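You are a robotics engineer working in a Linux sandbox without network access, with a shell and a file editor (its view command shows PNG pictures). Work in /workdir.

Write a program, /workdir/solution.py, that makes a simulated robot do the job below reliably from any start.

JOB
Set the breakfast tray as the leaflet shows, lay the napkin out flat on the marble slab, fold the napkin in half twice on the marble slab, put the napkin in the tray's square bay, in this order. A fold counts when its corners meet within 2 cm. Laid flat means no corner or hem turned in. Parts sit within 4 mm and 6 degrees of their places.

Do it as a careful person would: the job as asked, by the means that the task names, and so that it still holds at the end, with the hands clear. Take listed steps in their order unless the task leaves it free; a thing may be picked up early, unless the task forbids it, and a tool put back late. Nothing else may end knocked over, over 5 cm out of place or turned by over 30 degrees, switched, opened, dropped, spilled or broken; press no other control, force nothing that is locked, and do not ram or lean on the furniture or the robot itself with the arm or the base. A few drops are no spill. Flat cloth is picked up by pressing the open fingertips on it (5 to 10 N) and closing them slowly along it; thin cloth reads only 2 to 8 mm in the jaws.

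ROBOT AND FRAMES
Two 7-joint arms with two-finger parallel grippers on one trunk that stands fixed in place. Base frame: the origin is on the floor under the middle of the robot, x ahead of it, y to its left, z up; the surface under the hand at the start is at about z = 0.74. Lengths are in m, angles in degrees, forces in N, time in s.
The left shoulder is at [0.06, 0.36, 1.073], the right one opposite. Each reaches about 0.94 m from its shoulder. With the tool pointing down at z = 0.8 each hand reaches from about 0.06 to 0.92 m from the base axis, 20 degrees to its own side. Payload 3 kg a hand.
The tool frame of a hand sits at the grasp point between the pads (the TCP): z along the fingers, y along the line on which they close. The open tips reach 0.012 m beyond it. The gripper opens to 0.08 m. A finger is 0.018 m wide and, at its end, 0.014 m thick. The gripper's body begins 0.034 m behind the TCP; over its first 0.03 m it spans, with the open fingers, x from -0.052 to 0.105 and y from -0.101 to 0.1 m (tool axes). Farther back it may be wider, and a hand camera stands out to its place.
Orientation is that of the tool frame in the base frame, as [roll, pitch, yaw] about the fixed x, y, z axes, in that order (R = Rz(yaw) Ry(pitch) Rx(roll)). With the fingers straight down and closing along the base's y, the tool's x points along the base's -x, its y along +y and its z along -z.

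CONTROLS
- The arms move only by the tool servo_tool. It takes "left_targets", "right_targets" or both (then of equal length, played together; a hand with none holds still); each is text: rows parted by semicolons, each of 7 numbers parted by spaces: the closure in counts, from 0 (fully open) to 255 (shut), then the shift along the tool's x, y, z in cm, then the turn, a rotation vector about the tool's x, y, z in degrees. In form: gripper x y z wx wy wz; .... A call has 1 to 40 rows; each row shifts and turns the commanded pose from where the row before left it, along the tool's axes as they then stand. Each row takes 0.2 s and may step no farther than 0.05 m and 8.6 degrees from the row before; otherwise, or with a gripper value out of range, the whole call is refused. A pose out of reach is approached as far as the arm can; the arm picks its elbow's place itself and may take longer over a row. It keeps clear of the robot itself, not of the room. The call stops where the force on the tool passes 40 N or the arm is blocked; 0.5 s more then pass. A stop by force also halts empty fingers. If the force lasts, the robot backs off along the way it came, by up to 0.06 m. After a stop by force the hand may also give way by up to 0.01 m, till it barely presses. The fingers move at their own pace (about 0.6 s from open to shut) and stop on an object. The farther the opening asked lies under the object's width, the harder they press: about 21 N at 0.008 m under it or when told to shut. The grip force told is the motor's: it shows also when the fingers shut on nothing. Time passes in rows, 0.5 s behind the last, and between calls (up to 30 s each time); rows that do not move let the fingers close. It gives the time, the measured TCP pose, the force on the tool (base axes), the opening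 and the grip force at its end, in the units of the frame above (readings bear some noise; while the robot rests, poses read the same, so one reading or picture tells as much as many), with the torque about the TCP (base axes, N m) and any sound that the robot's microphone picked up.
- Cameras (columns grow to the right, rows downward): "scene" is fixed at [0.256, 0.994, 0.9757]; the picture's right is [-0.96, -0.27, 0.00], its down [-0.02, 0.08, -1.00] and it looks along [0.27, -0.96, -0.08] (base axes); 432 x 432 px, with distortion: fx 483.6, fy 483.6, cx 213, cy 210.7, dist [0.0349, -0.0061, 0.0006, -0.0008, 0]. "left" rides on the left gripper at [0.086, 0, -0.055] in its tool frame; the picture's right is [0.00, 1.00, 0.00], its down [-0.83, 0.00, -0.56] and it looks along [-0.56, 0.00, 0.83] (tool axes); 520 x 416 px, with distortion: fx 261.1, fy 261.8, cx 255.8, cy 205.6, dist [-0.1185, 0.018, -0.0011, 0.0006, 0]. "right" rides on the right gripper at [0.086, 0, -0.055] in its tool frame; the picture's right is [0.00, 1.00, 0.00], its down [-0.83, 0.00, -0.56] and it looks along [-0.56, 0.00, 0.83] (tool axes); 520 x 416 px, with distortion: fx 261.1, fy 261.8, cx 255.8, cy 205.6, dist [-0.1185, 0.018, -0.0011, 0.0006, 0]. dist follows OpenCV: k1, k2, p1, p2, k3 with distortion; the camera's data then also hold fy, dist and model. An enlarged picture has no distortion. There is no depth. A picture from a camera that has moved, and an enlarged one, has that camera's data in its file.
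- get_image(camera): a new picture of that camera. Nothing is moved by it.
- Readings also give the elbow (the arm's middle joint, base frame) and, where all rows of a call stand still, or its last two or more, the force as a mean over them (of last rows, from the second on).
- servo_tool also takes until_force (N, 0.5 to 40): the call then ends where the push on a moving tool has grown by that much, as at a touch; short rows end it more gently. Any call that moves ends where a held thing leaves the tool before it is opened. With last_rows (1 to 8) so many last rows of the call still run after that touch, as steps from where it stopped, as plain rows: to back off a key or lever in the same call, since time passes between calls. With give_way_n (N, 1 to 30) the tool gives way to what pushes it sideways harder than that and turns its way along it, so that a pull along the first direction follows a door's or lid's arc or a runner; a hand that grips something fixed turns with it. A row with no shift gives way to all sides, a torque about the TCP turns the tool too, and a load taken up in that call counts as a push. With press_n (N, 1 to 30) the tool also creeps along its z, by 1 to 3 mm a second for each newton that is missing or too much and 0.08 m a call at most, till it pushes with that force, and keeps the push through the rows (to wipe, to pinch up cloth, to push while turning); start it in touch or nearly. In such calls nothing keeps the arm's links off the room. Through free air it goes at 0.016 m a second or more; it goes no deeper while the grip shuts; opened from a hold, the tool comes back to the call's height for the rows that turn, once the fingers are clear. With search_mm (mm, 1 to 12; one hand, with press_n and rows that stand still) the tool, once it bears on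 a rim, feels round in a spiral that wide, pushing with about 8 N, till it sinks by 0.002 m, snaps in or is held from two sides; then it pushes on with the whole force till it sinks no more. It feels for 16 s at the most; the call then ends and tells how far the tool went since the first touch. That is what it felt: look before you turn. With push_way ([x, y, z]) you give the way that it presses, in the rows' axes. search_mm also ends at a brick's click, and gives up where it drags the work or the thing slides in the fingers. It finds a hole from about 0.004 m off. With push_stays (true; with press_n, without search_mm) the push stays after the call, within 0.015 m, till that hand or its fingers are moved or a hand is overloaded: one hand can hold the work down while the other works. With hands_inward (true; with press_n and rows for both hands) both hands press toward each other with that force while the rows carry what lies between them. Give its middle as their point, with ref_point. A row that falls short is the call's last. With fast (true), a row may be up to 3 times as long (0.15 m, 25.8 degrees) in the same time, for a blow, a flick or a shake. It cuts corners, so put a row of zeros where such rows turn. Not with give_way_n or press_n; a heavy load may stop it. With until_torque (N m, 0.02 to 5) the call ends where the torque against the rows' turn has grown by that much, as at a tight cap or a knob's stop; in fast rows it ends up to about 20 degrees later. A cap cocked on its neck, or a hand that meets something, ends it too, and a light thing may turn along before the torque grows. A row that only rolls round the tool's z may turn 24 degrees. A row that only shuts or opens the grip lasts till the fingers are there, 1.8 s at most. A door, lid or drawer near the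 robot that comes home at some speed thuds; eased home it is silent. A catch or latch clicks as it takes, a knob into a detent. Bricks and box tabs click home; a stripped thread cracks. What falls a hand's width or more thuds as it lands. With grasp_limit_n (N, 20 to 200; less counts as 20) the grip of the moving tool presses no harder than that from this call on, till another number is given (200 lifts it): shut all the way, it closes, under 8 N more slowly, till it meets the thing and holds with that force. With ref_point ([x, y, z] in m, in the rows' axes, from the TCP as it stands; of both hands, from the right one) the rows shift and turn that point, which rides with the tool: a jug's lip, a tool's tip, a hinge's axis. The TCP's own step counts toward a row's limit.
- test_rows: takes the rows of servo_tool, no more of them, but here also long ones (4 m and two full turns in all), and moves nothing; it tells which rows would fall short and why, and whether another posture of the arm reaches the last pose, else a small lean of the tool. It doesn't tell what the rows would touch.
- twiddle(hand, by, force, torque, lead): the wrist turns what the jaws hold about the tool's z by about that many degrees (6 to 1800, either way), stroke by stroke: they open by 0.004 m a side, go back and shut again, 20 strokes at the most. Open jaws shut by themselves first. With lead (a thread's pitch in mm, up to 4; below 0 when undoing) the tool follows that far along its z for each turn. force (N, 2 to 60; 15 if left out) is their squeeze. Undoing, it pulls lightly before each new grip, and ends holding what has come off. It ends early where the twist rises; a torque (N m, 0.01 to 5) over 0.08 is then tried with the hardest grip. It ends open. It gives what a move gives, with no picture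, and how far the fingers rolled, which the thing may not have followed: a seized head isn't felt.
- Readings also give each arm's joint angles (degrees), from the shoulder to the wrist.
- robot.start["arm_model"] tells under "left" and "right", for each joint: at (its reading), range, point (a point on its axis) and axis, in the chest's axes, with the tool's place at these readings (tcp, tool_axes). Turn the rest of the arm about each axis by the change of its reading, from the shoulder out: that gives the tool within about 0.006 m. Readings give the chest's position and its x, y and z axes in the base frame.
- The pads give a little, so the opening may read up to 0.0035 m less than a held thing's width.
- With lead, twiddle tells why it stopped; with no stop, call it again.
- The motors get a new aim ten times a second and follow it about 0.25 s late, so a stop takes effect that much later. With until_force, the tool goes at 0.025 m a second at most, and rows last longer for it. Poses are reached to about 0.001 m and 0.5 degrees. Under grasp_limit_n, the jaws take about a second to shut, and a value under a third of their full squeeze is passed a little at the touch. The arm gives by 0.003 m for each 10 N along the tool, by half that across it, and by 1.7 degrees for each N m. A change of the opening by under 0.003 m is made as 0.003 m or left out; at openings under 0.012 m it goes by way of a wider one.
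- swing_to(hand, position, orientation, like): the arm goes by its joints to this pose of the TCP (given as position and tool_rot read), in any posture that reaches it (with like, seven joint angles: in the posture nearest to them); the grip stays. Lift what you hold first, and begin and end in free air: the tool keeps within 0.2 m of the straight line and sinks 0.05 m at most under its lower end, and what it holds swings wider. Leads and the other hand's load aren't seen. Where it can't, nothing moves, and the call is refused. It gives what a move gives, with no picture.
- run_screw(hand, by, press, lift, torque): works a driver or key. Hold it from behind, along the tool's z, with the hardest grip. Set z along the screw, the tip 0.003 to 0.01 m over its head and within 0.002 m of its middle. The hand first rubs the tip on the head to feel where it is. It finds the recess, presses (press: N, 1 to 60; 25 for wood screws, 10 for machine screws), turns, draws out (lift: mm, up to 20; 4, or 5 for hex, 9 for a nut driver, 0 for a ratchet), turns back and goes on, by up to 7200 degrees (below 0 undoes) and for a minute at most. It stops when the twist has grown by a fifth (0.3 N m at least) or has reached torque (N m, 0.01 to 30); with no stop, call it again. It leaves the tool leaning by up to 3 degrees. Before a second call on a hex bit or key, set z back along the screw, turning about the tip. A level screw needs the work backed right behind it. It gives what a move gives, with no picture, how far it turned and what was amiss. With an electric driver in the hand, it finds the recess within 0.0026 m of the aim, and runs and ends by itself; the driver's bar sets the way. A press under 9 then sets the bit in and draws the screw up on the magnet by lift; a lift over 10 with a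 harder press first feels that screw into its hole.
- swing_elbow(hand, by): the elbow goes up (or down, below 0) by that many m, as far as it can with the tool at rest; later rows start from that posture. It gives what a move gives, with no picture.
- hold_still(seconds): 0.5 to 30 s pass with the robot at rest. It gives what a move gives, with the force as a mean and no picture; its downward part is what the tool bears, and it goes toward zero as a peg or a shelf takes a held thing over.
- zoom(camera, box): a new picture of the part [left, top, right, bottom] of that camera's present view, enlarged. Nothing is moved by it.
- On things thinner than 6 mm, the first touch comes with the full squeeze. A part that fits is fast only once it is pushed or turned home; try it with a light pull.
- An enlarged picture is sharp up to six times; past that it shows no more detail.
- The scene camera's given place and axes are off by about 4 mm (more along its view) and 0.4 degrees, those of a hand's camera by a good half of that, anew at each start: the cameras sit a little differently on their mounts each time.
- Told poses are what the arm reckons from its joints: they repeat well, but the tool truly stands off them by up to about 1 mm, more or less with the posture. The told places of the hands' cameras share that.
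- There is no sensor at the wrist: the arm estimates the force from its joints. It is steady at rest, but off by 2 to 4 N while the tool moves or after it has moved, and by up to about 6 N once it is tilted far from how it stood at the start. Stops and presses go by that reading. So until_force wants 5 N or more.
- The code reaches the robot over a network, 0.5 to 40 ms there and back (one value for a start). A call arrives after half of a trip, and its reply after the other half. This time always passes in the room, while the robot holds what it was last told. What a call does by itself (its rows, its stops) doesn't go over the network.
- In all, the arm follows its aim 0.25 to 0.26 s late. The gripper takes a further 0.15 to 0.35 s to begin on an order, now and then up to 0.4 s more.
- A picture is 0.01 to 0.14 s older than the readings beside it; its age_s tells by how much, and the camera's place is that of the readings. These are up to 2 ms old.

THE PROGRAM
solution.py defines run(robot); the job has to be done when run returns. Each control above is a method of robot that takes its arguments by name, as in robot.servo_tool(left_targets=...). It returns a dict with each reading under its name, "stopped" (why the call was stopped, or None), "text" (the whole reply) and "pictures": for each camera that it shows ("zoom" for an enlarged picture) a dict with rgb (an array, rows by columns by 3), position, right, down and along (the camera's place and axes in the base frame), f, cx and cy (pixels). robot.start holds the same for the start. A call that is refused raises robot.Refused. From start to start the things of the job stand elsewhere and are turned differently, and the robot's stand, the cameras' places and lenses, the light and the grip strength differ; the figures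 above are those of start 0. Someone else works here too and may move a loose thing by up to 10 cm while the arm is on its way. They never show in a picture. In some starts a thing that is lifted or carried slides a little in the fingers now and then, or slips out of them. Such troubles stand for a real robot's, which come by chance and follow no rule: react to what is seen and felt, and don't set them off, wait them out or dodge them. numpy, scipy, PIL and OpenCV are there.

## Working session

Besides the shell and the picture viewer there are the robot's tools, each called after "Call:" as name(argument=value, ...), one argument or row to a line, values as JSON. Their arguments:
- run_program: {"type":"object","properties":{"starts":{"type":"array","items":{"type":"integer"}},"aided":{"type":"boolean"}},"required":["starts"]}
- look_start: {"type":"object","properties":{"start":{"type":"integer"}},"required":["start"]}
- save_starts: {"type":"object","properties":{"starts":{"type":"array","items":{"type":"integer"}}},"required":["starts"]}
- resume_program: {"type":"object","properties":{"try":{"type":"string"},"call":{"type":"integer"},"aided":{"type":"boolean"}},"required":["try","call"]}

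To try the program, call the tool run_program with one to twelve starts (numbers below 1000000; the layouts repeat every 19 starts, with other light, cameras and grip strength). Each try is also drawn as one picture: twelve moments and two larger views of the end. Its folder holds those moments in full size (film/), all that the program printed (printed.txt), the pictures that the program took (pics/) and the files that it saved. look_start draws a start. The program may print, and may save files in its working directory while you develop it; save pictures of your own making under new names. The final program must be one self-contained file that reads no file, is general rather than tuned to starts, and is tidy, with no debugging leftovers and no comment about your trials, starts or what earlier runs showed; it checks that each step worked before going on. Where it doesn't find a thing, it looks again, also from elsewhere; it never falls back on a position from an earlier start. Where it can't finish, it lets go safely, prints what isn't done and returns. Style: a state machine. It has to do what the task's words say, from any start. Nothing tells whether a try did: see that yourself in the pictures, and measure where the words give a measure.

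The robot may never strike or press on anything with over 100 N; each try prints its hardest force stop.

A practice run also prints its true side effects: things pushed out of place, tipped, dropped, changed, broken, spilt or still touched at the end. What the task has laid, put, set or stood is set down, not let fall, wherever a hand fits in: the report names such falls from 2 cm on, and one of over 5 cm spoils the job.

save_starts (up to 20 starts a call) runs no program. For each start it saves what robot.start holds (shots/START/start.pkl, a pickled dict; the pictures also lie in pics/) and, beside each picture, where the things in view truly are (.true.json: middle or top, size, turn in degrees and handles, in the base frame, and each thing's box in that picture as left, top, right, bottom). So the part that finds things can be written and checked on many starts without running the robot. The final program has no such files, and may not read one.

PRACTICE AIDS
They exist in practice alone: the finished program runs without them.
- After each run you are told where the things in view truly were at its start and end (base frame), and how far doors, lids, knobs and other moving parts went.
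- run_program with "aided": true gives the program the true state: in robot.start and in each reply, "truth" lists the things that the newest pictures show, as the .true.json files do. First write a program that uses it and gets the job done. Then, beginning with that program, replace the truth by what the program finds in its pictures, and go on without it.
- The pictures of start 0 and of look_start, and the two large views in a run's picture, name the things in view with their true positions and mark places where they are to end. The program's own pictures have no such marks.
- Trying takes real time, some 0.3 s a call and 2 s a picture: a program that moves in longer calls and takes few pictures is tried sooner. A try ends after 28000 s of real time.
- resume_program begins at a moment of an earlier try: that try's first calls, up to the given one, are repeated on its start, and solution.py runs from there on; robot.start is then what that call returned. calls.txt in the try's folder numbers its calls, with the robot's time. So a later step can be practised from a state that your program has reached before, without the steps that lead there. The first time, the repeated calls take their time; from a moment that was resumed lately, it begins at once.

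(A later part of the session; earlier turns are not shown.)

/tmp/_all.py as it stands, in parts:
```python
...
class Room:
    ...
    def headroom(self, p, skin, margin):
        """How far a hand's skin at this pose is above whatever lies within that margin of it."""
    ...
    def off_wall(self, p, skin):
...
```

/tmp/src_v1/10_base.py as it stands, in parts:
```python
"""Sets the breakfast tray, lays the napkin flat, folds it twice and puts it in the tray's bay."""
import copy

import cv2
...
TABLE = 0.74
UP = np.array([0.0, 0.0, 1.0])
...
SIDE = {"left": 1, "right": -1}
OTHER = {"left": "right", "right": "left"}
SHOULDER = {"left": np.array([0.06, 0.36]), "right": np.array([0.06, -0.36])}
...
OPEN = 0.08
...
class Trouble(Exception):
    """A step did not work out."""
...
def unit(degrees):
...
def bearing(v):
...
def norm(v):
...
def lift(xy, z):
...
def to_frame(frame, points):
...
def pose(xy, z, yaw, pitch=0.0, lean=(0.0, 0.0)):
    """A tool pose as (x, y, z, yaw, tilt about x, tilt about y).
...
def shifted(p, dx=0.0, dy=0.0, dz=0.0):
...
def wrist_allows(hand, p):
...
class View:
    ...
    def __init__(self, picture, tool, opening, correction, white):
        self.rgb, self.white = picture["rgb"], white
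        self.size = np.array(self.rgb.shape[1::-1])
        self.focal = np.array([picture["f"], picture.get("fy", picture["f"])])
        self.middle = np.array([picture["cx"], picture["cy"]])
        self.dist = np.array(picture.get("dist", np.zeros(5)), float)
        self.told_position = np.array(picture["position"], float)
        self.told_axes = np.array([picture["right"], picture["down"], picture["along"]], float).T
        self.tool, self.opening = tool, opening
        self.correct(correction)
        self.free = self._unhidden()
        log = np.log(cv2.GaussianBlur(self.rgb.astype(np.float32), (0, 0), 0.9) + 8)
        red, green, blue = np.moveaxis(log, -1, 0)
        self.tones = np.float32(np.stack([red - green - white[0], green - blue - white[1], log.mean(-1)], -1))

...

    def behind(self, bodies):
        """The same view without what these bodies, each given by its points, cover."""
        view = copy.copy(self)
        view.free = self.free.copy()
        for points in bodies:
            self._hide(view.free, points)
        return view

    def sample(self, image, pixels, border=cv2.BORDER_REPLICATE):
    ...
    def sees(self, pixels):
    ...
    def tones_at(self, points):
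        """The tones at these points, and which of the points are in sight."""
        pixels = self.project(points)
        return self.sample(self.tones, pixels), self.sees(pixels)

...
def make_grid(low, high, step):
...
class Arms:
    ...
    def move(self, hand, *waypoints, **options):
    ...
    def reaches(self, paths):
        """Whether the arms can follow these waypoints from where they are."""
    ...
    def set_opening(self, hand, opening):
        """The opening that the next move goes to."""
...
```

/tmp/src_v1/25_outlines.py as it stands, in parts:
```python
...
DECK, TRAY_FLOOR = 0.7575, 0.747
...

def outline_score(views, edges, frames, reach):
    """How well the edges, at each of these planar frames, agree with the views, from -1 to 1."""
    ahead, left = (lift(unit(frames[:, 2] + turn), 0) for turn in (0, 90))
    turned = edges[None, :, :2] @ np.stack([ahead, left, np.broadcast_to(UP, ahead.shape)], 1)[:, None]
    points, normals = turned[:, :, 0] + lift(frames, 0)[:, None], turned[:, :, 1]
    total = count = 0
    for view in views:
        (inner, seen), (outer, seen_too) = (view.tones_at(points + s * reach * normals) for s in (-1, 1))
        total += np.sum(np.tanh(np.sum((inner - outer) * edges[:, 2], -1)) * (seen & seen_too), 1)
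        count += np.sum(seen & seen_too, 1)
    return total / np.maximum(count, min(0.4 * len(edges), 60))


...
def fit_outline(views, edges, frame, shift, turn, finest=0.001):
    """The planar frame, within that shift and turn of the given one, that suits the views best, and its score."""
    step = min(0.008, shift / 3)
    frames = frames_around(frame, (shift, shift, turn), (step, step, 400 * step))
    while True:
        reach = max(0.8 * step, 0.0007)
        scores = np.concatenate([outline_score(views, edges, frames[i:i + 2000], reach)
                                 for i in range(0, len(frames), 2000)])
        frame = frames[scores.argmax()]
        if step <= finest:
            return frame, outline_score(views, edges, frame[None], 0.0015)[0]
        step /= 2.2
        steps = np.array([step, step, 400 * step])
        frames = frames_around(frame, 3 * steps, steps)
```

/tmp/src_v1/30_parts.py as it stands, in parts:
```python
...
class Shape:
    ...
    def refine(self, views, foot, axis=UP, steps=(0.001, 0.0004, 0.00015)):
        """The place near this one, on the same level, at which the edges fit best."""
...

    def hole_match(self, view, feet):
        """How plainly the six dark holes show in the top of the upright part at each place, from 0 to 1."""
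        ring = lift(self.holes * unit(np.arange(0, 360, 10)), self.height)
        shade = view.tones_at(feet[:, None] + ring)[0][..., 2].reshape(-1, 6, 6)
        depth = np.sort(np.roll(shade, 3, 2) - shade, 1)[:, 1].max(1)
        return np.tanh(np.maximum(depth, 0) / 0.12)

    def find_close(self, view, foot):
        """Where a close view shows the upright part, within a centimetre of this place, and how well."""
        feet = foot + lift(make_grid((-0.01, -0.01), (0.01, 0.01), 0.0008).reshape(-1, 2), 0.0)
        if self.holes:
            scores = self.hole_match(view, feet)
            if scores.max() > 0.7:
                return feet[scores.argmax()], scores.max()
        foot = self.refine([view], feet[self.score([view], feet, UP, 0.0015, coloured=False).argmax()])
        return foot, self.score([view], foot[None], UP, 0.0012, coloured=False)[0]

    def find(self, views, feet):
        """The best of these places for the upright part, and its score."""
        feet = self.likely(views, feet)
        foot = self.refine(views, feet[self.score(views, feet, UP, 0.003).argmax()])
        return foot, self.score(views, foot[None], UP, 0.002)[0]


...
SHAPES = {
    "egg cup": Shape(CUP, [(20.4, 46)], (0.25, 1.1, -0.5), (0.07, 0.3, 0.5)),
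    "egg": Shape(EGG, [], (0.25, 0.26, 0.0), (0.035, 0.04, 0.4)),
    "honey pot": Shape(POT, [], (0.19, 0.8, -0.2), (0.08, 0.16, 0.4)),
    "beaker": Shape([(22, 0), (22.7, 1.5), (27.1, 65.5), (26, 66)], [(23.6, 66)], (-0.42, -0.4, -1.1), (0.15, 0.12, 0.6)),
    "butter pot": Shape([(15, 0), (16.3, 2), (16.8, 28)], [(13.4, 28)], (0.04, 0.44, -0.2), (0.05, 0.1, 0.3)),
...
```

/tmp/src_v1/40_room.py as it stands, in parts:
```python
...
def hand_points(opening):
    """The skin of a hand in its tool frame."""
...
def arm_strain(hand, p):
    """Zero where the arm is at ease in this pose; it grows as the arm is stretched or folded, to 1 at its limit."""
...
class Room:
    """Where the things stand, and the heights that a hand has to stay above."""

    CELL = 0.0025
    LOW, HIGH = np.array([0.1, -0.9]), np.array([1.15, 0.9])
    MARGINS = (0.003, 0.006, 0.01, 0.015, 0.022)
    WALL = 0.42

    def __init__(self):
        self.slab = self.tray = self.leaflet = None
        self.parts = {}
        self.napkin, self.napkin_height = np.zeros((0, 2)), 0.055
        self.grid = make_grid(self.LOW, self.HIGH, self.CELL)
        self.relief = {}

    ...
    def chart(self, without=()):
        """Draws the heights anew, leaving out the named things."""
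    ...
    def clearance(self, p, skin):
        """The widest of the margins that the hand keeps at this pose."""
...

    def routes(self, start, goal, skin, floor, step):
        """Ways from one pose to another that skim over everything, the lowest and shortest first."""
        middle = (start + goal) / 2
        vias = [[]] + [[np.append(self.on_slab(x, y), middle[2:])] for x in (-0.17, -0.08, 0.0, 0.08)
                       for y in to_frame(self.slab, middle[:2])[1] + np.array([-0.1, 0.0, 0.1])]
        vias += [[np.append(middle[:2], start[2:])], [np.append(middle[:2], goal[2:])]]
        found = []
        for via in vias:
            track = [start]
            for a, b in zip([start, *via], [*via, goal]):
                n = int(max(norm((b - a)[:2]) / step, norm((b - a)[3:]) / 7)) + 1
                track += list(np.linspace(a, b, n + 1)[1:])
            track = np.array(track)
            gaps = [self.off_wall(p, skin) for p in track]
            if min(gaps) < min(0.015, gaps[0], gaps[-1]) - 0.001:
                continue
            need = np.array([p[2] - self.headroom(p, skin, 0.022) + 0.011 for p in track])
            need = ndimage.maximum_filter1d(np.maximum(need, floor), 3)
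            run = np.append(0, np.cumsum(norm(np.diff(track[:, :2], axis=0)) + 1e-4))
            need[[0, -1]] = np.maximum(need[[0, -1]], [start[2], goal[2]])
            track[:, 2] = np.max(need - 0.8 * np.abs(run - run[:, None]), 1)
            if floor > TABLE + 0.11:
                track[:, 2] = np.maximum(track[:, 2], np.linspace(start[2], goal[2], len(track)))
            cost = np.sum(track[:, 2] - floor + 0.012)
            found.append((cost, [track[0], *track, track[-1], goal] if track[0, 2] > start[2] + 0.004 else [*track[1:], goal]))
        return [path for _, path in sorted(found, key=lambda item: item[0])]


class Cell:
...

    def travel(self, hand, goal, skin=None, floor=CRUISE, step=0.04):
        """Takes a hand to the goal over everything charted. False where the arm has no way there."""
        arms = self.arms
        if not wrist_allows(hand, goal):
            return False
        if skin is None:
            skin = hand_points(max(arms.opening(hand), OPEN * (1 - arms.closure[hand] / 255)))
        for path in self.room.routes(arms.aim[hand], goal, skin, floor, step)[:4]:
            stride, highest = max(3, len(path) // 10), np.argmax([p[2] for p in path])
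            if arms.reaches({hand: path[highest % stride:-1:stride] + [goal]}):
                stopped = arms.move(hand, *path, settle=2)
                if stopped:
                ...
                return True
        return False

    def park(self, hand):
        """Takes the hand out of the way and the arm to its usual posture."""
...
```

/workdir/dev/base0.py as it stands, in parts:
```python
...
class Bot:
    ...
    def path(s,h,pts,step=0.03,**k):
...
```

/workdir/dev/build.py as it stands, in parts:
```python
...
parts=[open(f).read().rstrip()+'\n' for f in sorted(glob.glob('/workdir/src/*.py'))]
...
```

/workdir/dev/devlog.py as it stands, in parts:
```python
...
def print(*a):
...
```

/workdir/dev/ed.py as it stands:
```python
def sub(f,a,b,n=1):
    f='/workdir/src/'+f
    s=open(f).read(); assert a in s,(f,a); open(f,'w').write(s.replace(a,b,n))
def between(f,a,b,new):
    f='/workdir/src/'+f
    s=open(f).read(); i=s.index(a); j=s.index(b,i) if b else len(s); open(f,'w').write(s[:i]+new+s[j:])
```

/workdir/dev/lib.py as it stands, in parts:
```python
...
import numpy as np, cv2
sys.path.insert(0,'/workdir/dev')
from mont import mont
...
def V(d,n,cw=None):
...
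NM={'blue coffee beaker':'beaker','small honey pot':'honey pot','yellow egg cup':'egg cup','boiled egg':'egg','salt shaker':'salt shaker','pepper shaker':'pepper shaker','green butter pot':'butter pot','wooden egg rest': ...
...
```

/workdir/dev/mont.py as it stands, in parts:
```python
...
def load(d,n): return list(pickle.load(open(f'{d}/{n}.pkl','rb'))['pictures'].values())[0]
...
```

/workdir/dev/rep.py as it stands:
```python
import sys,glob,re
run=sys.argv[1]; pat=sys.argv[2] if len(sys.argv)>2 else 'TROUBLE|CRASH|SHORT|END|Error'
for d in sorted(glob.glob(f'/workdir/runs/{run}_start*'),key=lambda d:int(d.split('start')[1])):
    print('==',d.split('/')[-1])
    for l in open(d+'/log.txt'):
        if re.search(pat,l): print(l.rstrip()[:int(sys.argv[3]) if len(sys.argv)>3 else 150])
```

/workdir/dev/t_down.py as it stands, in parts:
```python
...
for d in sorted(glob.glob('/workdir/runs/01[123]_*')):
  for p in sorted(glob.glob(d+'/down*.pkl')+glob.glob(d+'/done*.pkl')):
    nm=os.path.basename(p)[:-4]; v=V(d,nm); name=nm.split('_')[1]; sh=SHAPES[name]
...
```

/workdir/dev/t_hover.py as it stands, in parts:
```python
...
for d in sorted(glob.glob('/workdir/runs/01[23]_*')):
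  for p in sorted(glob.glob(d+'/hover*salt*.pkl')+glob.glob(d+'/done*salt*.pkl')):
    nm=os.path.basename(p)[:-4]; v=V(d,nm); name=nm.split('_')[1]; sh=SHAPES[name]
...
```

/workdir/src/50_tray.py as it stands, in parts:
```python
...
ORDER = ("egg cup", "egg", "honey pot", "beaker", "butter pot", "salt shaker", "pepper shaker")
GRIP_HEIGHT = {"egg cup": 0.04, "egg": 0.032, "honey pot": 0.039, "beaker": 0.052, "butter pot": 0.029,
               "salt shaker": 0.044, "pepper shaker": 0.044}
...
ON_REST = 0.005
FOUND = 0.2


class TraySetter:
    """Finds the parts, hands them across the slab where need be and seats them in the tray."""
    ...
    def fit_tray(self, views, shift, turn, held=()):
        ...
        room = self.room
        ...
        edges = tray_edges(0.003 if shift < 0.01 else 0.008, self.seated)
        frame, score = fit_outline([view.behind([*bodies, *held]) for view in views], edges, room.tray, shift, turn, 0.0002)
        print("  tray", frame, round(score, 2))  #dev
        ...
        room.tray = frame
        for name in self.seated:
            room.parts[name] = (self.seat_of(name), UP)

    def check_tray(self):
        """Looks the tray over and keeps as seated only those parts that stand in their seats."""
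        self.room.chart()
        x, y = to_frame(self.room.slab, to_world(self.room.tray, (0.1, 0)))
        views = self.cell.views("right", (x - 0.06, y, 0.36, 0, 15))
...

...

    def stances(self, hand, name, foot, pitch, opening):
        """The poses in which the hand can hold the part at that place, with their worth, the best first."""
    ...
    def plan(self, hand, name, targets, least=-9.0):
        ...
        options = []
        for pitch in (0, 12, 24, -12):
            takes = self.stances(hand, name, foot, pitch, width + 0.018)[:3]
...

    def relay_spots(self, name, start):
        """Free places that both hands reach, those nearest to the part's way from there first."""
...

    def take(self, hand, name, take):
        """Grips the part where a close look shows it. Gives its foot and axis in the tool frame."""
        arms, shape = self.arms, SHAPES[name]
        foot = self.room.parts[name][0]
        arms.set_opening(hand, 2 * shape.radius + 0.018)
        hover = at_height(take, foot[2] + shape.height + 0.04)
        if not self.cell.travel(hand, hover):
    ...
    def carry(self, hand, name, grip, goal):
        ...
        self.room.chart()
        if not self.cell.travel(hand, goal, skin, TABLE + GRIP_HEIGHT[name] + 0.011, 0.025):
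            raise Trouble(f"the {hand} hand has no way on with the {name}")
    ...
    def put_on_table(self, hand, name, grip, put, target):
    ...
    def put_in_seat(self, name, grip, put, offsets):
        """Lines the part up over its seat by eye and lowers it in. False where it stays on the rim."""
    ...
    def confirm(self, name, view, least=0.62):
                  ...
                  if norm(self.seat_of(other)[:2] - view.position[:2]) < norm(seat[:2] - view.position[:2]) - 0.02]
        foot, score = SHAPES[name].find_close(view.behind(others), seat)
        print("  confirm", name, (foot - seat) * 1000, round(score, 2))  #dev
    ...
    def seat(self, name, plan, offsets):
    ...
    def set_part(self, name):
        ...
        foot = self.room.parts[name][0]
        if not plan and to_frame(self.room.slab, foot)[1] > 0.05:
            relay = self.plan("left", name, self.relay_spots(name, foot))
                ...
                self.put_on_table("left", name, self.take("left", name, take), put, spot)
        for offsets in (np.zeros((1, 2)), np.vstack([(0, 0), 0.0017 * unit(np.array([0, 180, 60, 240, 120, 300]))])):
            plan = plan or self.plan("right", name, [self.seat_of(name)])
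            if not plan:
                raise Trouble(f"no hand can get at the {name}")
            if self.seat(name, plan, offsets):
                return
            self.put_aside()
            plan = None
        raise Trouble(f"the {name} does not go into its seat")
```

View /workdir/view/a.png

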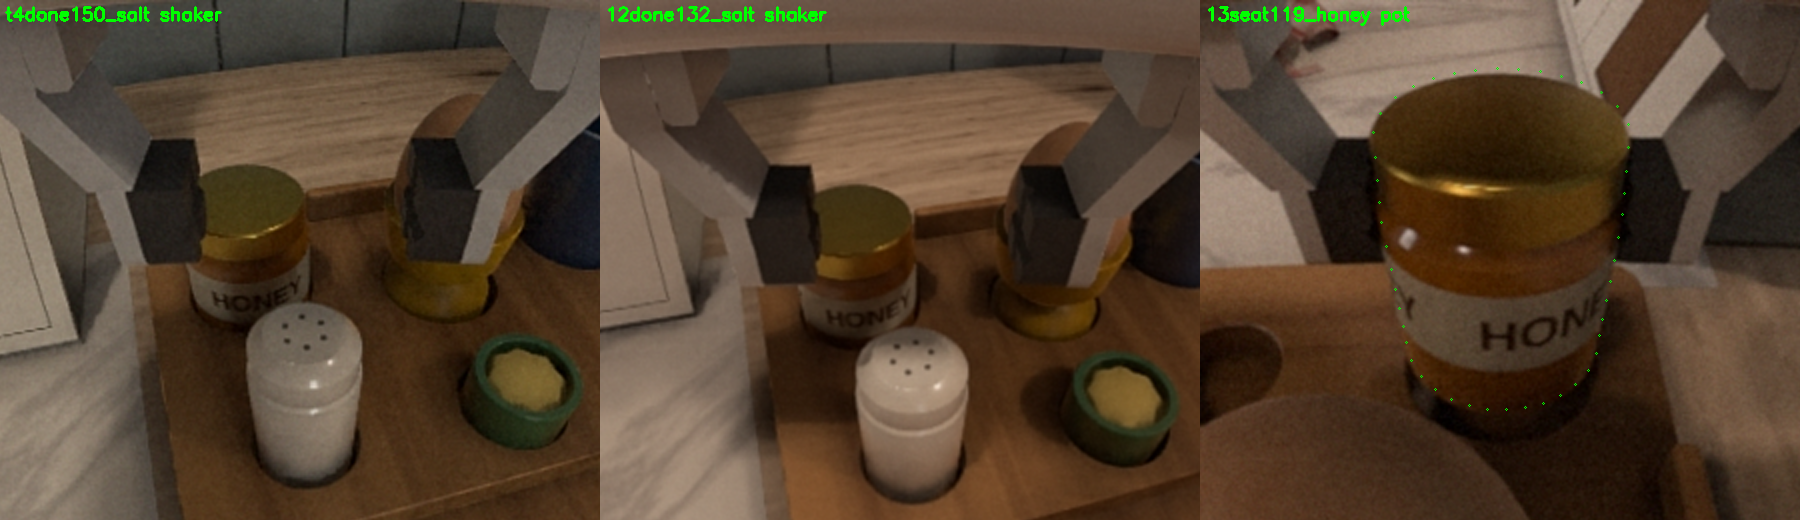

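```bash
cd /workdir && python3 - <<'EOF'
import sys; sys.path.insert(0,'/workdir/dev')
from ed import *
sub('40_room.py','WALL = 0.42','WALL = 0.39')
sub('40_room.py','stopped = arms.move(hand, *path, settle=2)','stopped = arms.move(hand, *path, step=0.03, settle=2)')
sub('40_room.py','skin=None, floor=CRUISE, step=0.04):','skin=None, floor=CRUISE):')
sub('40_room.py','goal, skin, floor, step)[:4]','goal, skin, floor)[:4]')
sub('40_room.py','def routes(self, start, goal, skin, floor, step):','def routes(self, start, goal, skin, floor):')
sub('40_room.py','norm((b - a)[:2]) / step,','norm((b - a)[:2]) / 0.023,')
sub('50_tray.py','+ 0.011, 0.025):','+ 0.011):')
sub('50_tray.py','for pitch in (0, 12, 24, -12):','for pitch in (0, 12, 24, 36, 48, -12, -24):')
f='30_parts.py'
between(f,'    def hole_match','    def find(self','''    def hole_match(self, view, feet):
        """How plainly the six dark holes show in the top of the upright part at each place, from 0 to 1."""
        rings = lift(self.holes * np.array([1, 0.4, 1.5])[:, None, None] * unit(np.arange(0, 360, 10)), self.height)
        shade = view.tones_at(feet[:, None, None] + rings)[0][..., 2].reshape(-1, 3, 6, 6)
        plain = np.concatenate([np.roll(shade[:, 0], 3, 2), shade[:, 1], shade[:, 2]], 1)
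        depth = np.max(np.sort(plain, 1)[:, 1] - np.sort(shade[:, 0], 1)[:, -2], 1)
        return np.tanh(np.maximum(depth, 0) / 0.08)

    def find_close(self, view, foot):
        """Where a close view shows the upright part, within a centimetre of this place, and how well."""
        feet = foot + lift(make_grid((-0.01, -0.01), (0.01, 0.01), 0.0008).reshape(-1, 2), 0.0)
        if self.holes:
            scores = self.hole_match(view, feet)
            if scores.max() > 0.65:
                return feet[scores.argmax()], scores.max()
        foot = self.refine([view], feet[self.score([view], feet, UP, 0.0015, coloured=False).argmax()])
        return foot, self.score([view], foot[None], UP, 0.0012, coloured=False)[0]

''')
f='10_base.py'
sub(f,'''    def behind(self, bodies):
        """The same view without what these bodies, each given by its points, cover."""
        view = copy.copy(self)
        view.free = self.free.copy()
''','''    def behind(self, bodies, floor=0.0):
        """The same view without what lies under the floor, or what these bodies, each given by its points, cover."""
        view = copy.copy(self)
        view.free, view.floor = self.free.copy(), floor
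''')
sub(f,'self.tool, self.opening = tool, opening','self.tool, self.opening, self.floor = tool, opening, 0.0')
sub(f,'return self.sample(self.tones, pixels), self.sees(pixels)','return self.sample(self.tones, pixels), self.sees(pixels) & (points[..., 2] > self.floor)')
f='25_outlines.py'
sub(f,'''def outline_score(views, edges, frames, reach):
    """How well the edges, at each of these planar frames, agree with the views, from -1 to 1."""''','''def outline_score(views, edges, frames, reach):
    """How well the edges, at each of these planar frames, agree with the views, and whether enough of them show."""''')
sub(f,'''    return total / np.maximum(count, min(0.4 * len(edges), 60))''','''    enough = min(0.4 * len(edges), 60)
    return total / np.maximum(count, enough), np.minimum(count / enough, 1)''')
sub(f,'frames[i:i + 2000], reach)','frames[i:i + 2000], reach)[0]')
sub(f,'''            return frame, outline_score(views, edges, frame[None], 0.0015)[0]''','''            return frame, outline_score(views, edges, frame[None], 0.0015)[0][0]''')
f='50_tray.py'
between(f,'        frame, score = fit_outline([view.behind','        for name in self.seated:\n            room.parts','''        views = [view.behind([*bodies, *held]) for view in views]
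        frame, score = fit_outline(views, edges, room.tray, shift, turn, 0.0002)
        showing = outline_score(views, edges, frame[None], 0.0015)[1][0]
        print("  tray", frame, round(score, 2), round(showing, 2))  #dev
        if score < 0.45 * showing:
            raise Trouble("the tray is not where it was")
        room.tray = room.tray + (frame - room.tray) * showing ** 2
''')
sub(f,'find_close(view.behind(others), seat)','find_close(view.behind(others, seat[2] + (0.019 if name == "egg" else 0.011)), seat)')
EOF
cat > dev/t_conf.py <<'EOF'
import sys; sys.path.insert(0,'/workdir/dev')
from lib import *
from collections import defaultdict
R=defaultdict(list)
for d in sorted(glob.glob('/workdir/runs/01[2356]_*')):
  for p in sorted(glob.glob(d+'/done*.pkl')+glob.glob(d+'/hover*salt*.pkl')):
    nm=os.path.basename(p)[:-4]; v=V(d,nm); name=nm.split('_')[1]; sh=SHAPES[name]
    if nm[0]=='h': foot=lift(v.tool[:2],TABLE)
    else:
        foot=lift(v.tool[:2],TRAY_FLOOR+(.028 if name=='egg' else 0)); v=v.behind([],foot[2]+(.019 if name=='egg' else .011))
    f,s=sh.find_close(v,foot)
    R[nm[:4],name].append((round(float(s),2),round(float(norm(f-foot))*1000,1),d[-10:].replace('start','')+nm[4:8]))
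for k in sorted(R): print(k,sorted(R[k])[:4],'maxoff',sorted(r[1] for r in R[k])[-3:])
EOF
python3 dev/t_conf.py; ls shots; cat > dev/t_layouts.py <<'EOF'
import sys; sys.path.insert(0,'/workdir/dev')
from lib import *
class C: pass
for s in range(19):
    T={}
    for f in glob.glob(f'/workdir/shots/{s}/*.true.json')+glob.glob(f'/workdir/shots/{s}/pics/*.true.json'):
        j=json.load(open(f))
        for t in (j if isinstance(j,list) else j.get('things',[])): T.setdefault(t['name'],t)
    if not T: print(s,'none'); continue
    P=lambda n: np.array(T[n].get('middle') or T[n].get('top'))
    c=C(); c.room=r=Room(); c.arms=None
    S=P("tray's square bay")[:2]+[.074,.346] if "tray's square bay" in T else P('marble slab')[:2]
    r.slab=np.array([*S,0.]); r.tray=r.slab+[-0.007,-0.346,0]
    if 'breakfast leaflet' in T:
        a=T['breakfast leaflet']['turned' if 'turned' in T['breakfast leaflet'] else 'turn']+90
        r.leaflet=np.array([*(P('breakfast leaflet')[:2]-.094*unit(a)),a])
    else: r.leaflet=r.slab+[.15,.04,0]
    t=TraySetter(c)
    for k,n in NM.items():
        if k in T: r.parts[n]=(lift(P(k),TABLE),UP)
    out=[]
    for name in ORDER:
        if name not in r.parts: out.append(name[:4]+'?'); continue
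        r.chart(without=[name,'egg rest'] if name=='egg' else [name])
        w=2*SHAPES[name].radius+.018
        st=[(wv,pt,p) for pt in (0,12,24,36,48,-12,-24) for wv,p in t.stances('left',name,r.parts[name][0],pt,w)]
        if not st: out.append(name[:5]+' NONE')
        else:
            wv,pt,p=max(st,key=lambda x:x[0]); cl=r.clearance(p,hand_points(w))
            if wv<-1.2: out.append(f'{name[:5]} {wv:.1f} p{pt} y{p[3]:.0f} c{cl} n{len(st)}')
        del r.parts[name]
    print(s,S,'L' if 'breakfast leaflet' in T else '-',out)
EOF
python3 dev/t_layouts.py
```

```text
('done', 'beaker') [(0.83, 0.1, '15_12124_'), (0.85, 1.0, '015_5124_'), (0.86, 0.6, '012_1124_'), (0.86, 0.6, '015_6124_')] maxoff [1.1, 1.4, 2.3]
('done', 'butter pot') [(0.88, 0.5, '015_6137_'), (0.88, 0.5, '15_13137_'), (0.88, 0.8, '015_5128_'), (0.88, 2.5, '15_12128_')] maxoff [2.5, 3.4, 4.0]
('done', 'egg') [(0.72, 1.4, '012_6110_'), (0.73, 1.1, '15_12110_'), (0.74, 0.9, '012_1110_'), (0.74, 1.3, '015_6110_')] maxoff [1.3, 1.3, 1.4]
('done', 'egg cup') [(0.87, 0.5, '15_13106_'), (0.87, 1.5, '012_2106_'), (0.87, 1.6, '015_4107_'), (0.88, 0.5, '012_5104_')] maxoff [1.5, 1.6, 1.9]
('done', 'honey pot') [(0.81, 0.6, '012_5119_'), (0.81, 1.1, '012_2117_'), (0.82, 1.0, '012_1117_'), (0.83, 1.9, '015_6117_')] maxoff [1.1, 1.9, 2.2]
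('done', 'pepper shaker') [(0.75, 0.4, '012_6146_'), (0.76, 1.2, '012_5143_'), (0.77, 0.4, '015_6151_'), (0.77, 1.0, '15_13145_')] maxoff [1.0, 1.2, 1.2]
('done', 'salt shaker') [(0.56, 8.2, '012_1131_'), (0.86, 0.4, '15_12132_'), (0.87, 0.7, '015_5132_'), (0.87, 0.8, '15_13141_')] maxoff [0.8, 1.2, 8.2]
('hove', 'salt shaker') [(0.3, 13.7, '012_2r128'), (0.92, 2.8, '012_2r129'), (0.93, 0.6, '015_6r138'), (0.96, 2.0, '012_6r134')] maxoff [4.8, 8.1, 13.7]
0
1
10
11
12
13
14
15
16
17
18
2
3
4
5
6
7
8
9Traceback (most recent call last):
  File "/workdir/dev/t_layouts.py", line 15, in <module>
    a=T['breakfast leaflet']['turned' if 'turned' in T['breakfast leaflet'] else 'turn']+90
      ~~~~~~~~~~~~~~~~~~~~~~^^^^^^^^^^^^^^^^^^^^^^^^^^^^^^^^^^^^^^^^^^^^^^^^^^^^^^^^^^^^
KeyError: 'turn'
```

```bash
cd /workdir && python3 -c "
import json,glob
j=json.load(open(glob.glob('shots/0/**/*scene.true.json',recursive=True)[0])); 
L=j if isinstance(j,list) else j['things']
print([t for t in L if t['name'] in('breakfast leaflet','napkin')])"
```

```text
[{'name': 'napkin', 'centre': [0.409, -0.063, 0.755], 'corners': [[0.291, -0.11, 0.746], [0.437, -0.183, 0.741], [0.502, -0.023, 0.741], [0.303, 0.031, 0.743]], 'top_z': 0.791, 'own_corners': [[0.443, -0.031, 0.741], [0.498, -0.092, 0.759], [0.437, -0.183, 0.741], [0.303, 0.031, 0.743]], 'lies_open': 0.33, 'box': [235, 254, 340, 290]}, {'name': 'breakfast leaflet', 'centre': [0.738, -0.061, 0.873], 'size': [0.42, 0.193, 0.265], 'yaw': -94.0, 'tilt': 0, 'foot_top_z': [0.74, 1.005], 'box': [60, 155, 209, 293]}]
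```

```bash
cd /workdir && sed -i "s/T\[n\].get('middle') or T\[n\].get('top')/T[n].get('centre') or T[n].get('top')/; s/\['turned' if 'turned' in T\['breakfast leaflet'\] else 'turn'\]/['yaw']/" dev/t_layouts.py && python3 dev/t_layouts.py
```

```text
0 [ 0.495 -0.06 ] L ['egg c NONE']
1 [ 0.595 -0.06 ] L []
2 [ 0.545 -0.06 ] - ['egg c -3.3 p-24 y-90 c0.003 n1']
3 [ 0.595 -0.01 ] L []
4 [0.545 0.09 ] - ['egg -1.6 p0 y90 c0.006 n2']
5 [ 0.645 -0.06 ] - ['butt?']
6 [ 0.645 -0.01 ] - []
7 [ 0.595 -0.06 ] - []
8 [ 0.645 -0.01 ] L []
9 [ 0.495 -0.06 ] L []
10 [0.595 0.04 ] - ['honey -2.0 p-12 y0 c0.006 n18']
11 [ 0.545 -0.11 ] L ['honey -1.8 p0 y-45 c0.006 n7']
12 [ 0.645 -0.06 ] - ['honey NONE']
13 [ 0.545 -0.06 ] L []
14 [ 0.545 -0.06 ] L ['butte -2.4 p12 y-60 c0.003 n3']
15 [0.545 0.04 ] L []
16 [0.545 0.04 ] L ['egg c -1.3 p12 y-75 c0.015 n22']
17 [ 0.595 -0.01 ] L []
18 [0.595 0.04 ] L []
```

```bash
cd /workdir && python3 - <<'EOF'
import sys; sys.path.insert(0,'/workdir/dev')
from ed import *
sub('40_room.py','WALL = 0.39','WALL = 0.393')
f='50_tray.py'
between(f,'    def stances(','    def relay_spots','''    def stances(self, hand, name, foot, pitch, opening, side=0):
        """The poses in which the hand can hold the part at that place, with their worth, the best first.

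        With a side, the hand stands off and leans that way along its closing line, to get into a corner.
        """
        skin, found = hand_points(opening), []
        for yaw in range(-210, 211, 15):
            aside = side * unit(yaw + 90)
            centre = foot[:2] + aside * (opening / 2 - SHAPES[name].radius - 0.004)
            p = pose(centre, foot[2] + GRIP_HEIGHT[name], yaw, pitch, 8 * aside)
            strain = arm_strain(hand, p)
            clearance = self.room.clearance(p, skin) if wrist_allows(hand, p) and strain < 1 else 0
            if clearance:
                twist = abs(yaw - bearing(p[:2] - SHOULDER[hand]) + 20 * SIDE[hand])
                found.append((np.log(clearance / 0.022) - twist / 300 - abs(pitch) / 40 - 1.2 * strain, p))
        return sorted(found, key=lambda item: -item[0])

    def plan(self, hand, name, targets, least=-9.0, cramped=False):
        """How the hand can take the part and set it down at one of the targets, or None."""
        foot, width = self.room.parts[name][0], 2 * SHAPES[name].radius
        self.room.chart(without=[name, "egg cup", "egg rest"] if name == "egg" else [name])
        opening, options = OPEN if cramped else width + 0.018, []
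        for pitch in (0, 12, 24, 36, -12, -24):
            takes = [stance for side in ((-1, 1) if cramped else (0,))
                     for stance in self.stances(hand, name, foot, pitch, opening, side)[:3]]
            for rank, target in enumerate(targets if takes else ()):
                for put_worth, put in self.stances(hand, name, target, pitch, width + 0.01)[:3]:
                    options += [(worth + put_worth - 0.1 * rank - abs(put[3] - take[3]) / 600,
                                 Plan(hand, take, opening, put, target)) for worth, take in takes]
        options = sorted((option for option in options if option[0] > least), key=lambda option: -option[0])
        if options:
            self.cell.park(OTHER[hand])
        for worth, plan in options[:16]:
            path = [shifted(plan.take, dz=0.1), plan.take, shifted(plan.take, dz=0.05), shifted(plan.put, dz=0.05), plan.put]
            if self.arms.reaches({hand: path}):
                print("  plan", hand, name, round(worth, 2), plan.take, plan.put, cramped)  #dev
                return plan
        return None

''')
sub(f,'''FOUND = 0.2
''','''FOUND = 0.2
Plan = collections.namedtuple("Plan", "hand take opening put target")
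''')
sub('10_base.py','import copy\n','import collections\nimport copy\n')
sub(f,'''    def take(self, hand, name, take):''','''    def take(self, name, plan):''')
sub(f,'''        arms, shape = self.arms, SHAPES[name]
        foot = self.room.parts[name][0]
        arms.set_opening(hand, 2 * shape.radius + 0.018)
''','''        arms, shape, hand, take = self.arms, SHAPES[name], plan.hand, plan.take
        foot = self.room.parts[name][0]
        self.room.chart()
        arms.set_opening(hand, plan.opening)
''')
sub(f,'''        self.room.chart()
        if not self.put_in_seat(name, self.take("right", name, plan[1]), plan[2], offsets):''','''        if not self.put_in_seat(name, self.take(name, plan), plan.put, offsets):''')
between(f,'        if not plan and to_frame','        for offsets in','''        if not plan:
            spots = self.relay_spots(name, foot)
            hand = "left" if to_frame(self.room.slab, foot)[1] > 0.05 else "right"
            relay = (self.plan(hand, name, spots, least=-3.2) or self.plan(hand, name, spots, cramped=True)
                     or self.plan(hand, name, spots))
            if relay:
                self.put_on_table(hand, name, self.take(name, relay), relay.put, relay.target)
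''')
EOF
python3 dev/build.py
```

```text
1280 lines
```

Call:
run_program(
  starts=[0,14],
)

```text
start 0: the program ran to its end; ended at 387 s after 264 calls; force stops 0; side effects: none; picture: runs/016_start0/film.png
truly, at the start (base frame, m): blue coffee beaker middle [0.46, 0.215, 0.773], turned 96.0 degrees; small honey pot middle [0.704, 0.304, 0.766], turned 170.0 degrees; yellow egg cup middle [0.799, 0.211, 0.763], turned -121.0 degrees; boiled egg middle [0.585, 0.213, 0.767], turned -59.0 degrees; salt shaker middle [0.571, 0.343, 0.769], turned -16.0 degrees; pepper shaker middle [0.379, 0.354, 0.769], turned -150.0 degrees; green butter pot middle [0.323, 0.207, 0.754], turned -157.0 degrees; napkin middle [0.409, -0.063, 0.755], its own corners [[0.443, -0.031, 0.741], [0.498, -0.092, 0.759], [0.437, -0.183, 0.741], [0.303, 0.031, 0.743]], 33% lying open; marble slab top [0.495, -0.06, 0.74], turned 90.0 degrees; tray's square bay top [0.421, -0.406, 0.747], turned -90.0 degrees; wooden egg rest middle [0.46, 0.32, 0.749], turned -90.0 degrees; red feeder roof middle [0.525, 0.5, 0.78], turned 0.0 degrees; breakfast leaflet middle [0.738, -0.061, 0.873], turned -94.0 degrees; fat ball middle [0.355, 0.45, 0.781], turned -90.0 degrees; breakfast tray middle [0.488, -0.406, 0.756], turned -90.0 degrees; fat ball middle [0.355, 0.53, 0.781], turned -90.0 degrees
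truly, at the end (base frame, m): blue coffee beaker middle [0.46, 0.215, 0.773], turned 96.0 degrees; small honey pot middle [0.704, 0.304, 0.766], turned 170.0 degrees; yellow egg cup middle [0.799, 0.211, 0.763], turned -121.0 degrees; boiled egg middle [0.585, 0.213, 0.767], turned -59.0 degrees; salt shaker middle [0.571, 0.343, 0.769], turned -16.0 degrees; pepper shaker middle [0.379, 0.354, 0.769], turned -150.0 degrees; green butter pot middle [0.323, 0.207, 0.754], turned -157.0 degrees; napkin middle [0.409, -0.063, 0.755], its own corners [[0.443, -0.031, 0.741], [0.498, -0.092, 0.759], [0.437, -0.183, 0.741], [0.303, 0.031, 0.743]], 33% lying open; tray's square bay top [0.421, -0.406, 0.747], turned -90.0 degrees; wooden egg rest middle [0.46, 0.32, 0.749], turned -90.0 degrees; level float middle [0.44, -0.605, 0.785], turned -90.0 degrees; slotted plant pot middle [0.355, -0.61, 0.771], turned -90.0 degrees; cork stopper middle [0.515, -0.603, 0.765], turned -90.0 degrees; slotted plant pot middle [0.355, -0.693, 0.771], turned -90.0 degrees; clear sight tube middle [0.585, -0.605, 0.774], turned -90.0 degrees; fat ball middle [0.355, 0.45, 0.781], turned -90.0 degrees

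start 14: the program ran to its end; ended at 676 s after 463 calls; force stops 0; side effects: none; picture: runs/016_start14/film.png
truly, at the start (base frame, m): blue coffee beaker middle [0.377, 0.318, 0.773], turned 169.0 degrees; small honey pot middle [0.515, 0.179, 0.766], turned 90.0 degrees; yellow egg cup middle [0.602, 0.244, 0.763], turned -98.0 degrees; boiled egg middle [0.398, 0.233, 0.767], turned -148.0 degrees; salt shaker middle [0.496, 0.252, 0.769], turned -28.0 degrees; pepper shaker middle [0.653, 0.354, 0.769], turned -22.0 degrees; green butter pot middle [0.453, 0.33, 0.754], turned 93.0 degrees; napkin middle [0.494, -0.045, 0.753], its own corners [[0.527, -0.013, 0.741], [0.595, -0.073, 0.741], [0.525, -0.192, 0.741], [0.347, 0.01, 0.741]], 38% lying open; marble slab top [0.545, -0.06, 0.74], turned 90.0 degrees; tray's square bay top [0.471, -0.406, 0.747], turned -90.0 degrees; wooden egg rest middle [0.51, 0.32, 0.749], turned -90.0 degrees; red feeder roof middle [0.575, 0.5, 0.78], turned 0.0 degrees; fat ball middle [0.405, 0.45, 0.781], turned -90.0 degrees; breakfast tray middle [0.538, -0.406, 0.756], turned -90.0 degrees; breakfast leaflet middle [0.814, 0.033, 0.873], turned -85.0 degrees; fat ball middle [0.405, 0.53, 0.781], turned -90.0 degrees
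truly, at the end (base frame, m): blue coffee beaker middle [0.676, -0.477, 0.78], turned 19.0 degrees; small honey pot middle [0.676, -0.333, 0.773], turned 151.0 degrees; yellow egg cup middle [0.661, -0.406, 0.77], turned -111.0 degrees; boiled egg middle [0.661, -0.406, 0.802], turned 152.0 degrees; salt shaker middle [0.605, -0.336, 0.776], turned -118.0 degrees; pepper shaker middle [0.605, -0.475, 0.776], turned -22.0 degrees; green butter pot middle [0.6, -0.405, 0.761], turned -162.0 degrees; napkin middle [0.494, -0.045, 0.753], its own corners [[0.527, -0.013, 0.741], [0.595, -0.073, 0.741], [0.525, -0.192, 0.741], [0.347, 0.01, 0.741]], 38% lying open; marble slab top [0.545, -0.06, 0.74], turned 90.0 degrees; tray's square bay top [0.471, -0.406, 0.747], turned -90.0 degrees; fat ball middle [0.405, 0.53, 0.781], turned -90.0 degrees; slotted plant pot middle [0.405, -0.61, 0.771], turned -90.0 degrees; level float middle [0.49, -0.605, 0.785], turned -90.0 degrees; fat ball middle [0.405, 0.45, 0.781], turned -90.0 degrees; slotted plant pot middle [0.405, -0.693, 0.771], turned -90.0 degrees; cork stopper middle [0.565, -0.603, 0.765], turned -90.0 degrees
```

```bash
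cd /workdir; python3 dev/rep.py 016 'TROUBLE|CRASH|SHORT|END|SWING|True' 160 | uniq -c | head -40; grep -v survey runs/016_start0/log.txt | sed -n 5,16p | cut -c1-160
```

```text
      1 == 016_start0
     14 TROUBLE no hand can get at the egg cup
      1 END 387.3 []
      1 == 016_start14
      1 TROUBLE the egg cup is not where it was
      1 END 676.1 ['egg cup', 'egg', 'beaker', 'butter pot', 'salt shaker', 'pepper shaker', 'honey pot']
egg cup 60.9
TROUBLE no hand can get at the egg cup
  joints left [-2.6, -25.8, -24.5, 143.0, -12.0, 61.4, -19.0]
  tray [ 0.4878 -0.4053  0.19  ] 0.77 1.0
  joints right [-14.0, -24.3, -14.0, 143.2, -6.7, 60.7, -23.6]
egg cup 84.3
TROUBLE no hand can get at the egg cup
  joints left [4.1, -27.6, -30.6, 143.1, -15.8, 62.0, -15.9]
  tray [ 0.4878 -0.4051  0.19  ] 0.78 1.0
  joints right [-14.0, -24.3, -14.0, 143.1, -6.7, 60.7, -23.6]
egg cup 107.8
TROUBLE no hand can get at the egg cup
```

```bash
cd /workdir && head -12 runs/016_start0/log.txt | cut -c1-140; grep -v "survey\|joints" runs/016_start14/log.txt | grep -A30 "^None" | head -24 | cut -c1-140; cat > dev/t_corner.py <<'EOF'
import sys; sys.path.insert(0,'/workdir/dev')
from lib import *
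class C: pass
c=C(); c.room=r=Room(); c.arms=None
r.slab=np.array([0.4951,-0.0577,0.]); r.tray=r.slab+[-0.007,-0.346,0]; r.leaflet=np.array([0.6444,-0.0514,-3.26])
t=TraySetter(c); r.parts={'honey pot':(np.array([.705,.304,.74]),UP),'egg':(np.array([.585,.213,.74]),UP)}
r.chart(); foot=np.array([.8014,.2095,.74]); skin=hand_points(OPEN)
for pitch in (0,-12,-24,12):
  for yaw in (-120,-105,-90,-75,-60,-45):
    aside=-unit(yaw+90); p=pose(foot[:2]+aside*.0117,.78,yaw,pitch,8*aside)
    print(pitch,yaw,'wall %.3f'%r.off_wall(p,skin),[round(float(r.headroom(p,skin,m)),3) for m in r.MARGINS[:3]],round(arm_strain('left',p),2))
EOF
python3 dev/t_corner.py
```

```text
slab [ 0.4944 -0.0577  0.3005] 0.2542453887833689 [ 0.4902 -0.4049  0.3606] 0.5408359338689229 [ 0.644  -0.0523 -3.2601] 0.4535437293505625
calib right 4 [-0.0015 -0.0028  0.0047 -0.0014 -0.0019 -0.0001 -0.0009 -0.0009 -0.0002] [0.1143 0.0952]
  joints right [-14.1, -24.2, -14.0, 143.1, -6.5, 60.9, -23.8]
calib left 4 [ 0.0007 -0.0005 -0.0014  0.0002  0.0024 -0.0077 -0.0003 -0.0005  0.    ] [0.1078 0.0885]
  survey beaker [0.4605 0.2152 0.74  ] 0.51
  survey pepper shaker [0.379  0.3542 0.74  ] 0.5
  survey egg cup [0.8021 0.2119 0.74  ] 0.47
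  survey butter pot [0.324  0.2062 0.74  ] 0.46
  survey honey pot [0.7053 0.3046 0.74  ] 0.41
  survey salt shaker [0.5718 0.3442 0.74  ] 0.39
  survey egg rest [0.4604 0.32   0.74  ] 0.39
  survey egg [0.5857 0.2132 0.74  ] 0.32
None 377.2
  tray [ 0.5381 -0.4052  0.4926] 0.71 1.0
  tray [ 0.5376 -0.4058  0.2943] 0.83 1.0
  confirm egg cup [-0.15  0.15  0.  ] 0.55
  confirm egg [-1.2   0.25  0.  ] 0.72
  confirm honey pot [-4.5  -1.45  0.  ] 0.47
  confirm beaker [-1.5  1.2  0. ] 0.55
  confirm butter pot [-1.2   0.65  0.  ] 0.87
  confirm salt shaker [ 0.4 -0.4  0. ] 0.94
  confirm pepper shaker [0.25 1.2  0.  ] 0.73
honey pot 428.6
  plan right honey pot -1.49 [ 0.6772 -0.3316  0.786  75.     -0.      0.    ] [ 0.453   0.1196  0.779  75.     -0.      0.    ] False
  hover honey pot [ 0.6764 -0.3322  0.747 ] [-0.8  -0.65  0.  ] 0.83
  down honey pot [-0.85 -1.8   0.  ] 0.7
  grip 0.0426 44.2
  in hand honey pot [ 0.6  1.5 -0.9] 0.64 0.63
  lower [-0.1904 -0.2729  0.4995  0.      0.2898 -0.0776] [-0.7  0.3  0.3] stopped in row 7 (right hand): the force on the tool changed by a
  plan right honey pot -1.2 [ 0.453   0.1196  0.779  75.     -0.      0.    ] [  0.676   -0.3331   0.786  120.      -0.      -0.    ] False
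  hover honey pot [0.4528 0.1192 0.74  ] [-0.25 -0.4   0.  ] 0.81
  down honey pot [-0.4  -0.55  0.  ] 0.81
  grip 0.0429 43.6
  in hand honey pot [ 0.3   0.9  -0.45] 0.72 0.72
  tray [ 0.5364 -0.4069  0.4926] 0.72 1.0
  lower [ 0.5734 -0.7639  0.1003 -0.1    -0.     -0.    ] [ 1.3 -0.8  0.6] stopped in row 8 (right hand): the force on the tool changed by a
0 -120 wall -0.000 [-0.148, -0.179, -0.18] 0.04
0 -105 wall -0.002 [-0.111, -0.111, -0.173] 0.01
0 -90 wall 0.002 [-0.06, -0.11, -0.178] 0.02
0 -75 wall -0.002 [-0.176, -0.18, -0.181] 0.06
0 -60 wall -0.000 [-0.182, -0.182, -0.182] 0.14
0 -45 wall 0.000 [-0.182, -0.182, -0.194] 0.25
-12 -120 wall -0.011 [-0.094, -0.094, -0.094] 0.24
-12 -105 wall -0.004 [0.019, 0.019, 0.016] 0.07
-12 -90 wall 0.002 [0.019, 0.019, 0.019] 0.0
-12 -75 wall 0.001 [0.019, -0.022, -0.153] 0.0
-12 -60 wall 0.005 [-0.097, -0.163, -0.172] 0.0
-12 -45 wall 0.015 [-0.147, -0.187, -0.197] 0.0
-24 -120 wall -0.026 [-0.006, -0.006, -0.009] 0.48
-24 -105 wall -0.007 [0.015, 0.008, -0.006] 0.18
-24 -90 wall 0.001 [0.018, 0.018, 0.018] 0.0
-24 -75 wall 0.004 [0.018, 0.018, -0.0] 0.0
-24 -60 wall 0.010 [-0.071, -0.076, -0.099] 0.0
-24 -45 wall 0.022 [-0.18, -0.185, -0.202] 0.0
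12 -120 wall 0.005 [-0.187, -0.188, -0.189] 0.0
12 -105 wall 0.001 [-0.171, -0.176, -0.185] 0.0
12 -90 wall 0.002 [-0.19, -0.19, -0.191] 0.16
12 -75 wall -0.004 [-0.192, -0.192, -0.193] 0.34
12 -60 wall -0.011 [-0.194, -0.194, -0.194] 0.53
12 -45 wall -0.019 [-0.194, -0.199, -0.202] 0.72
```

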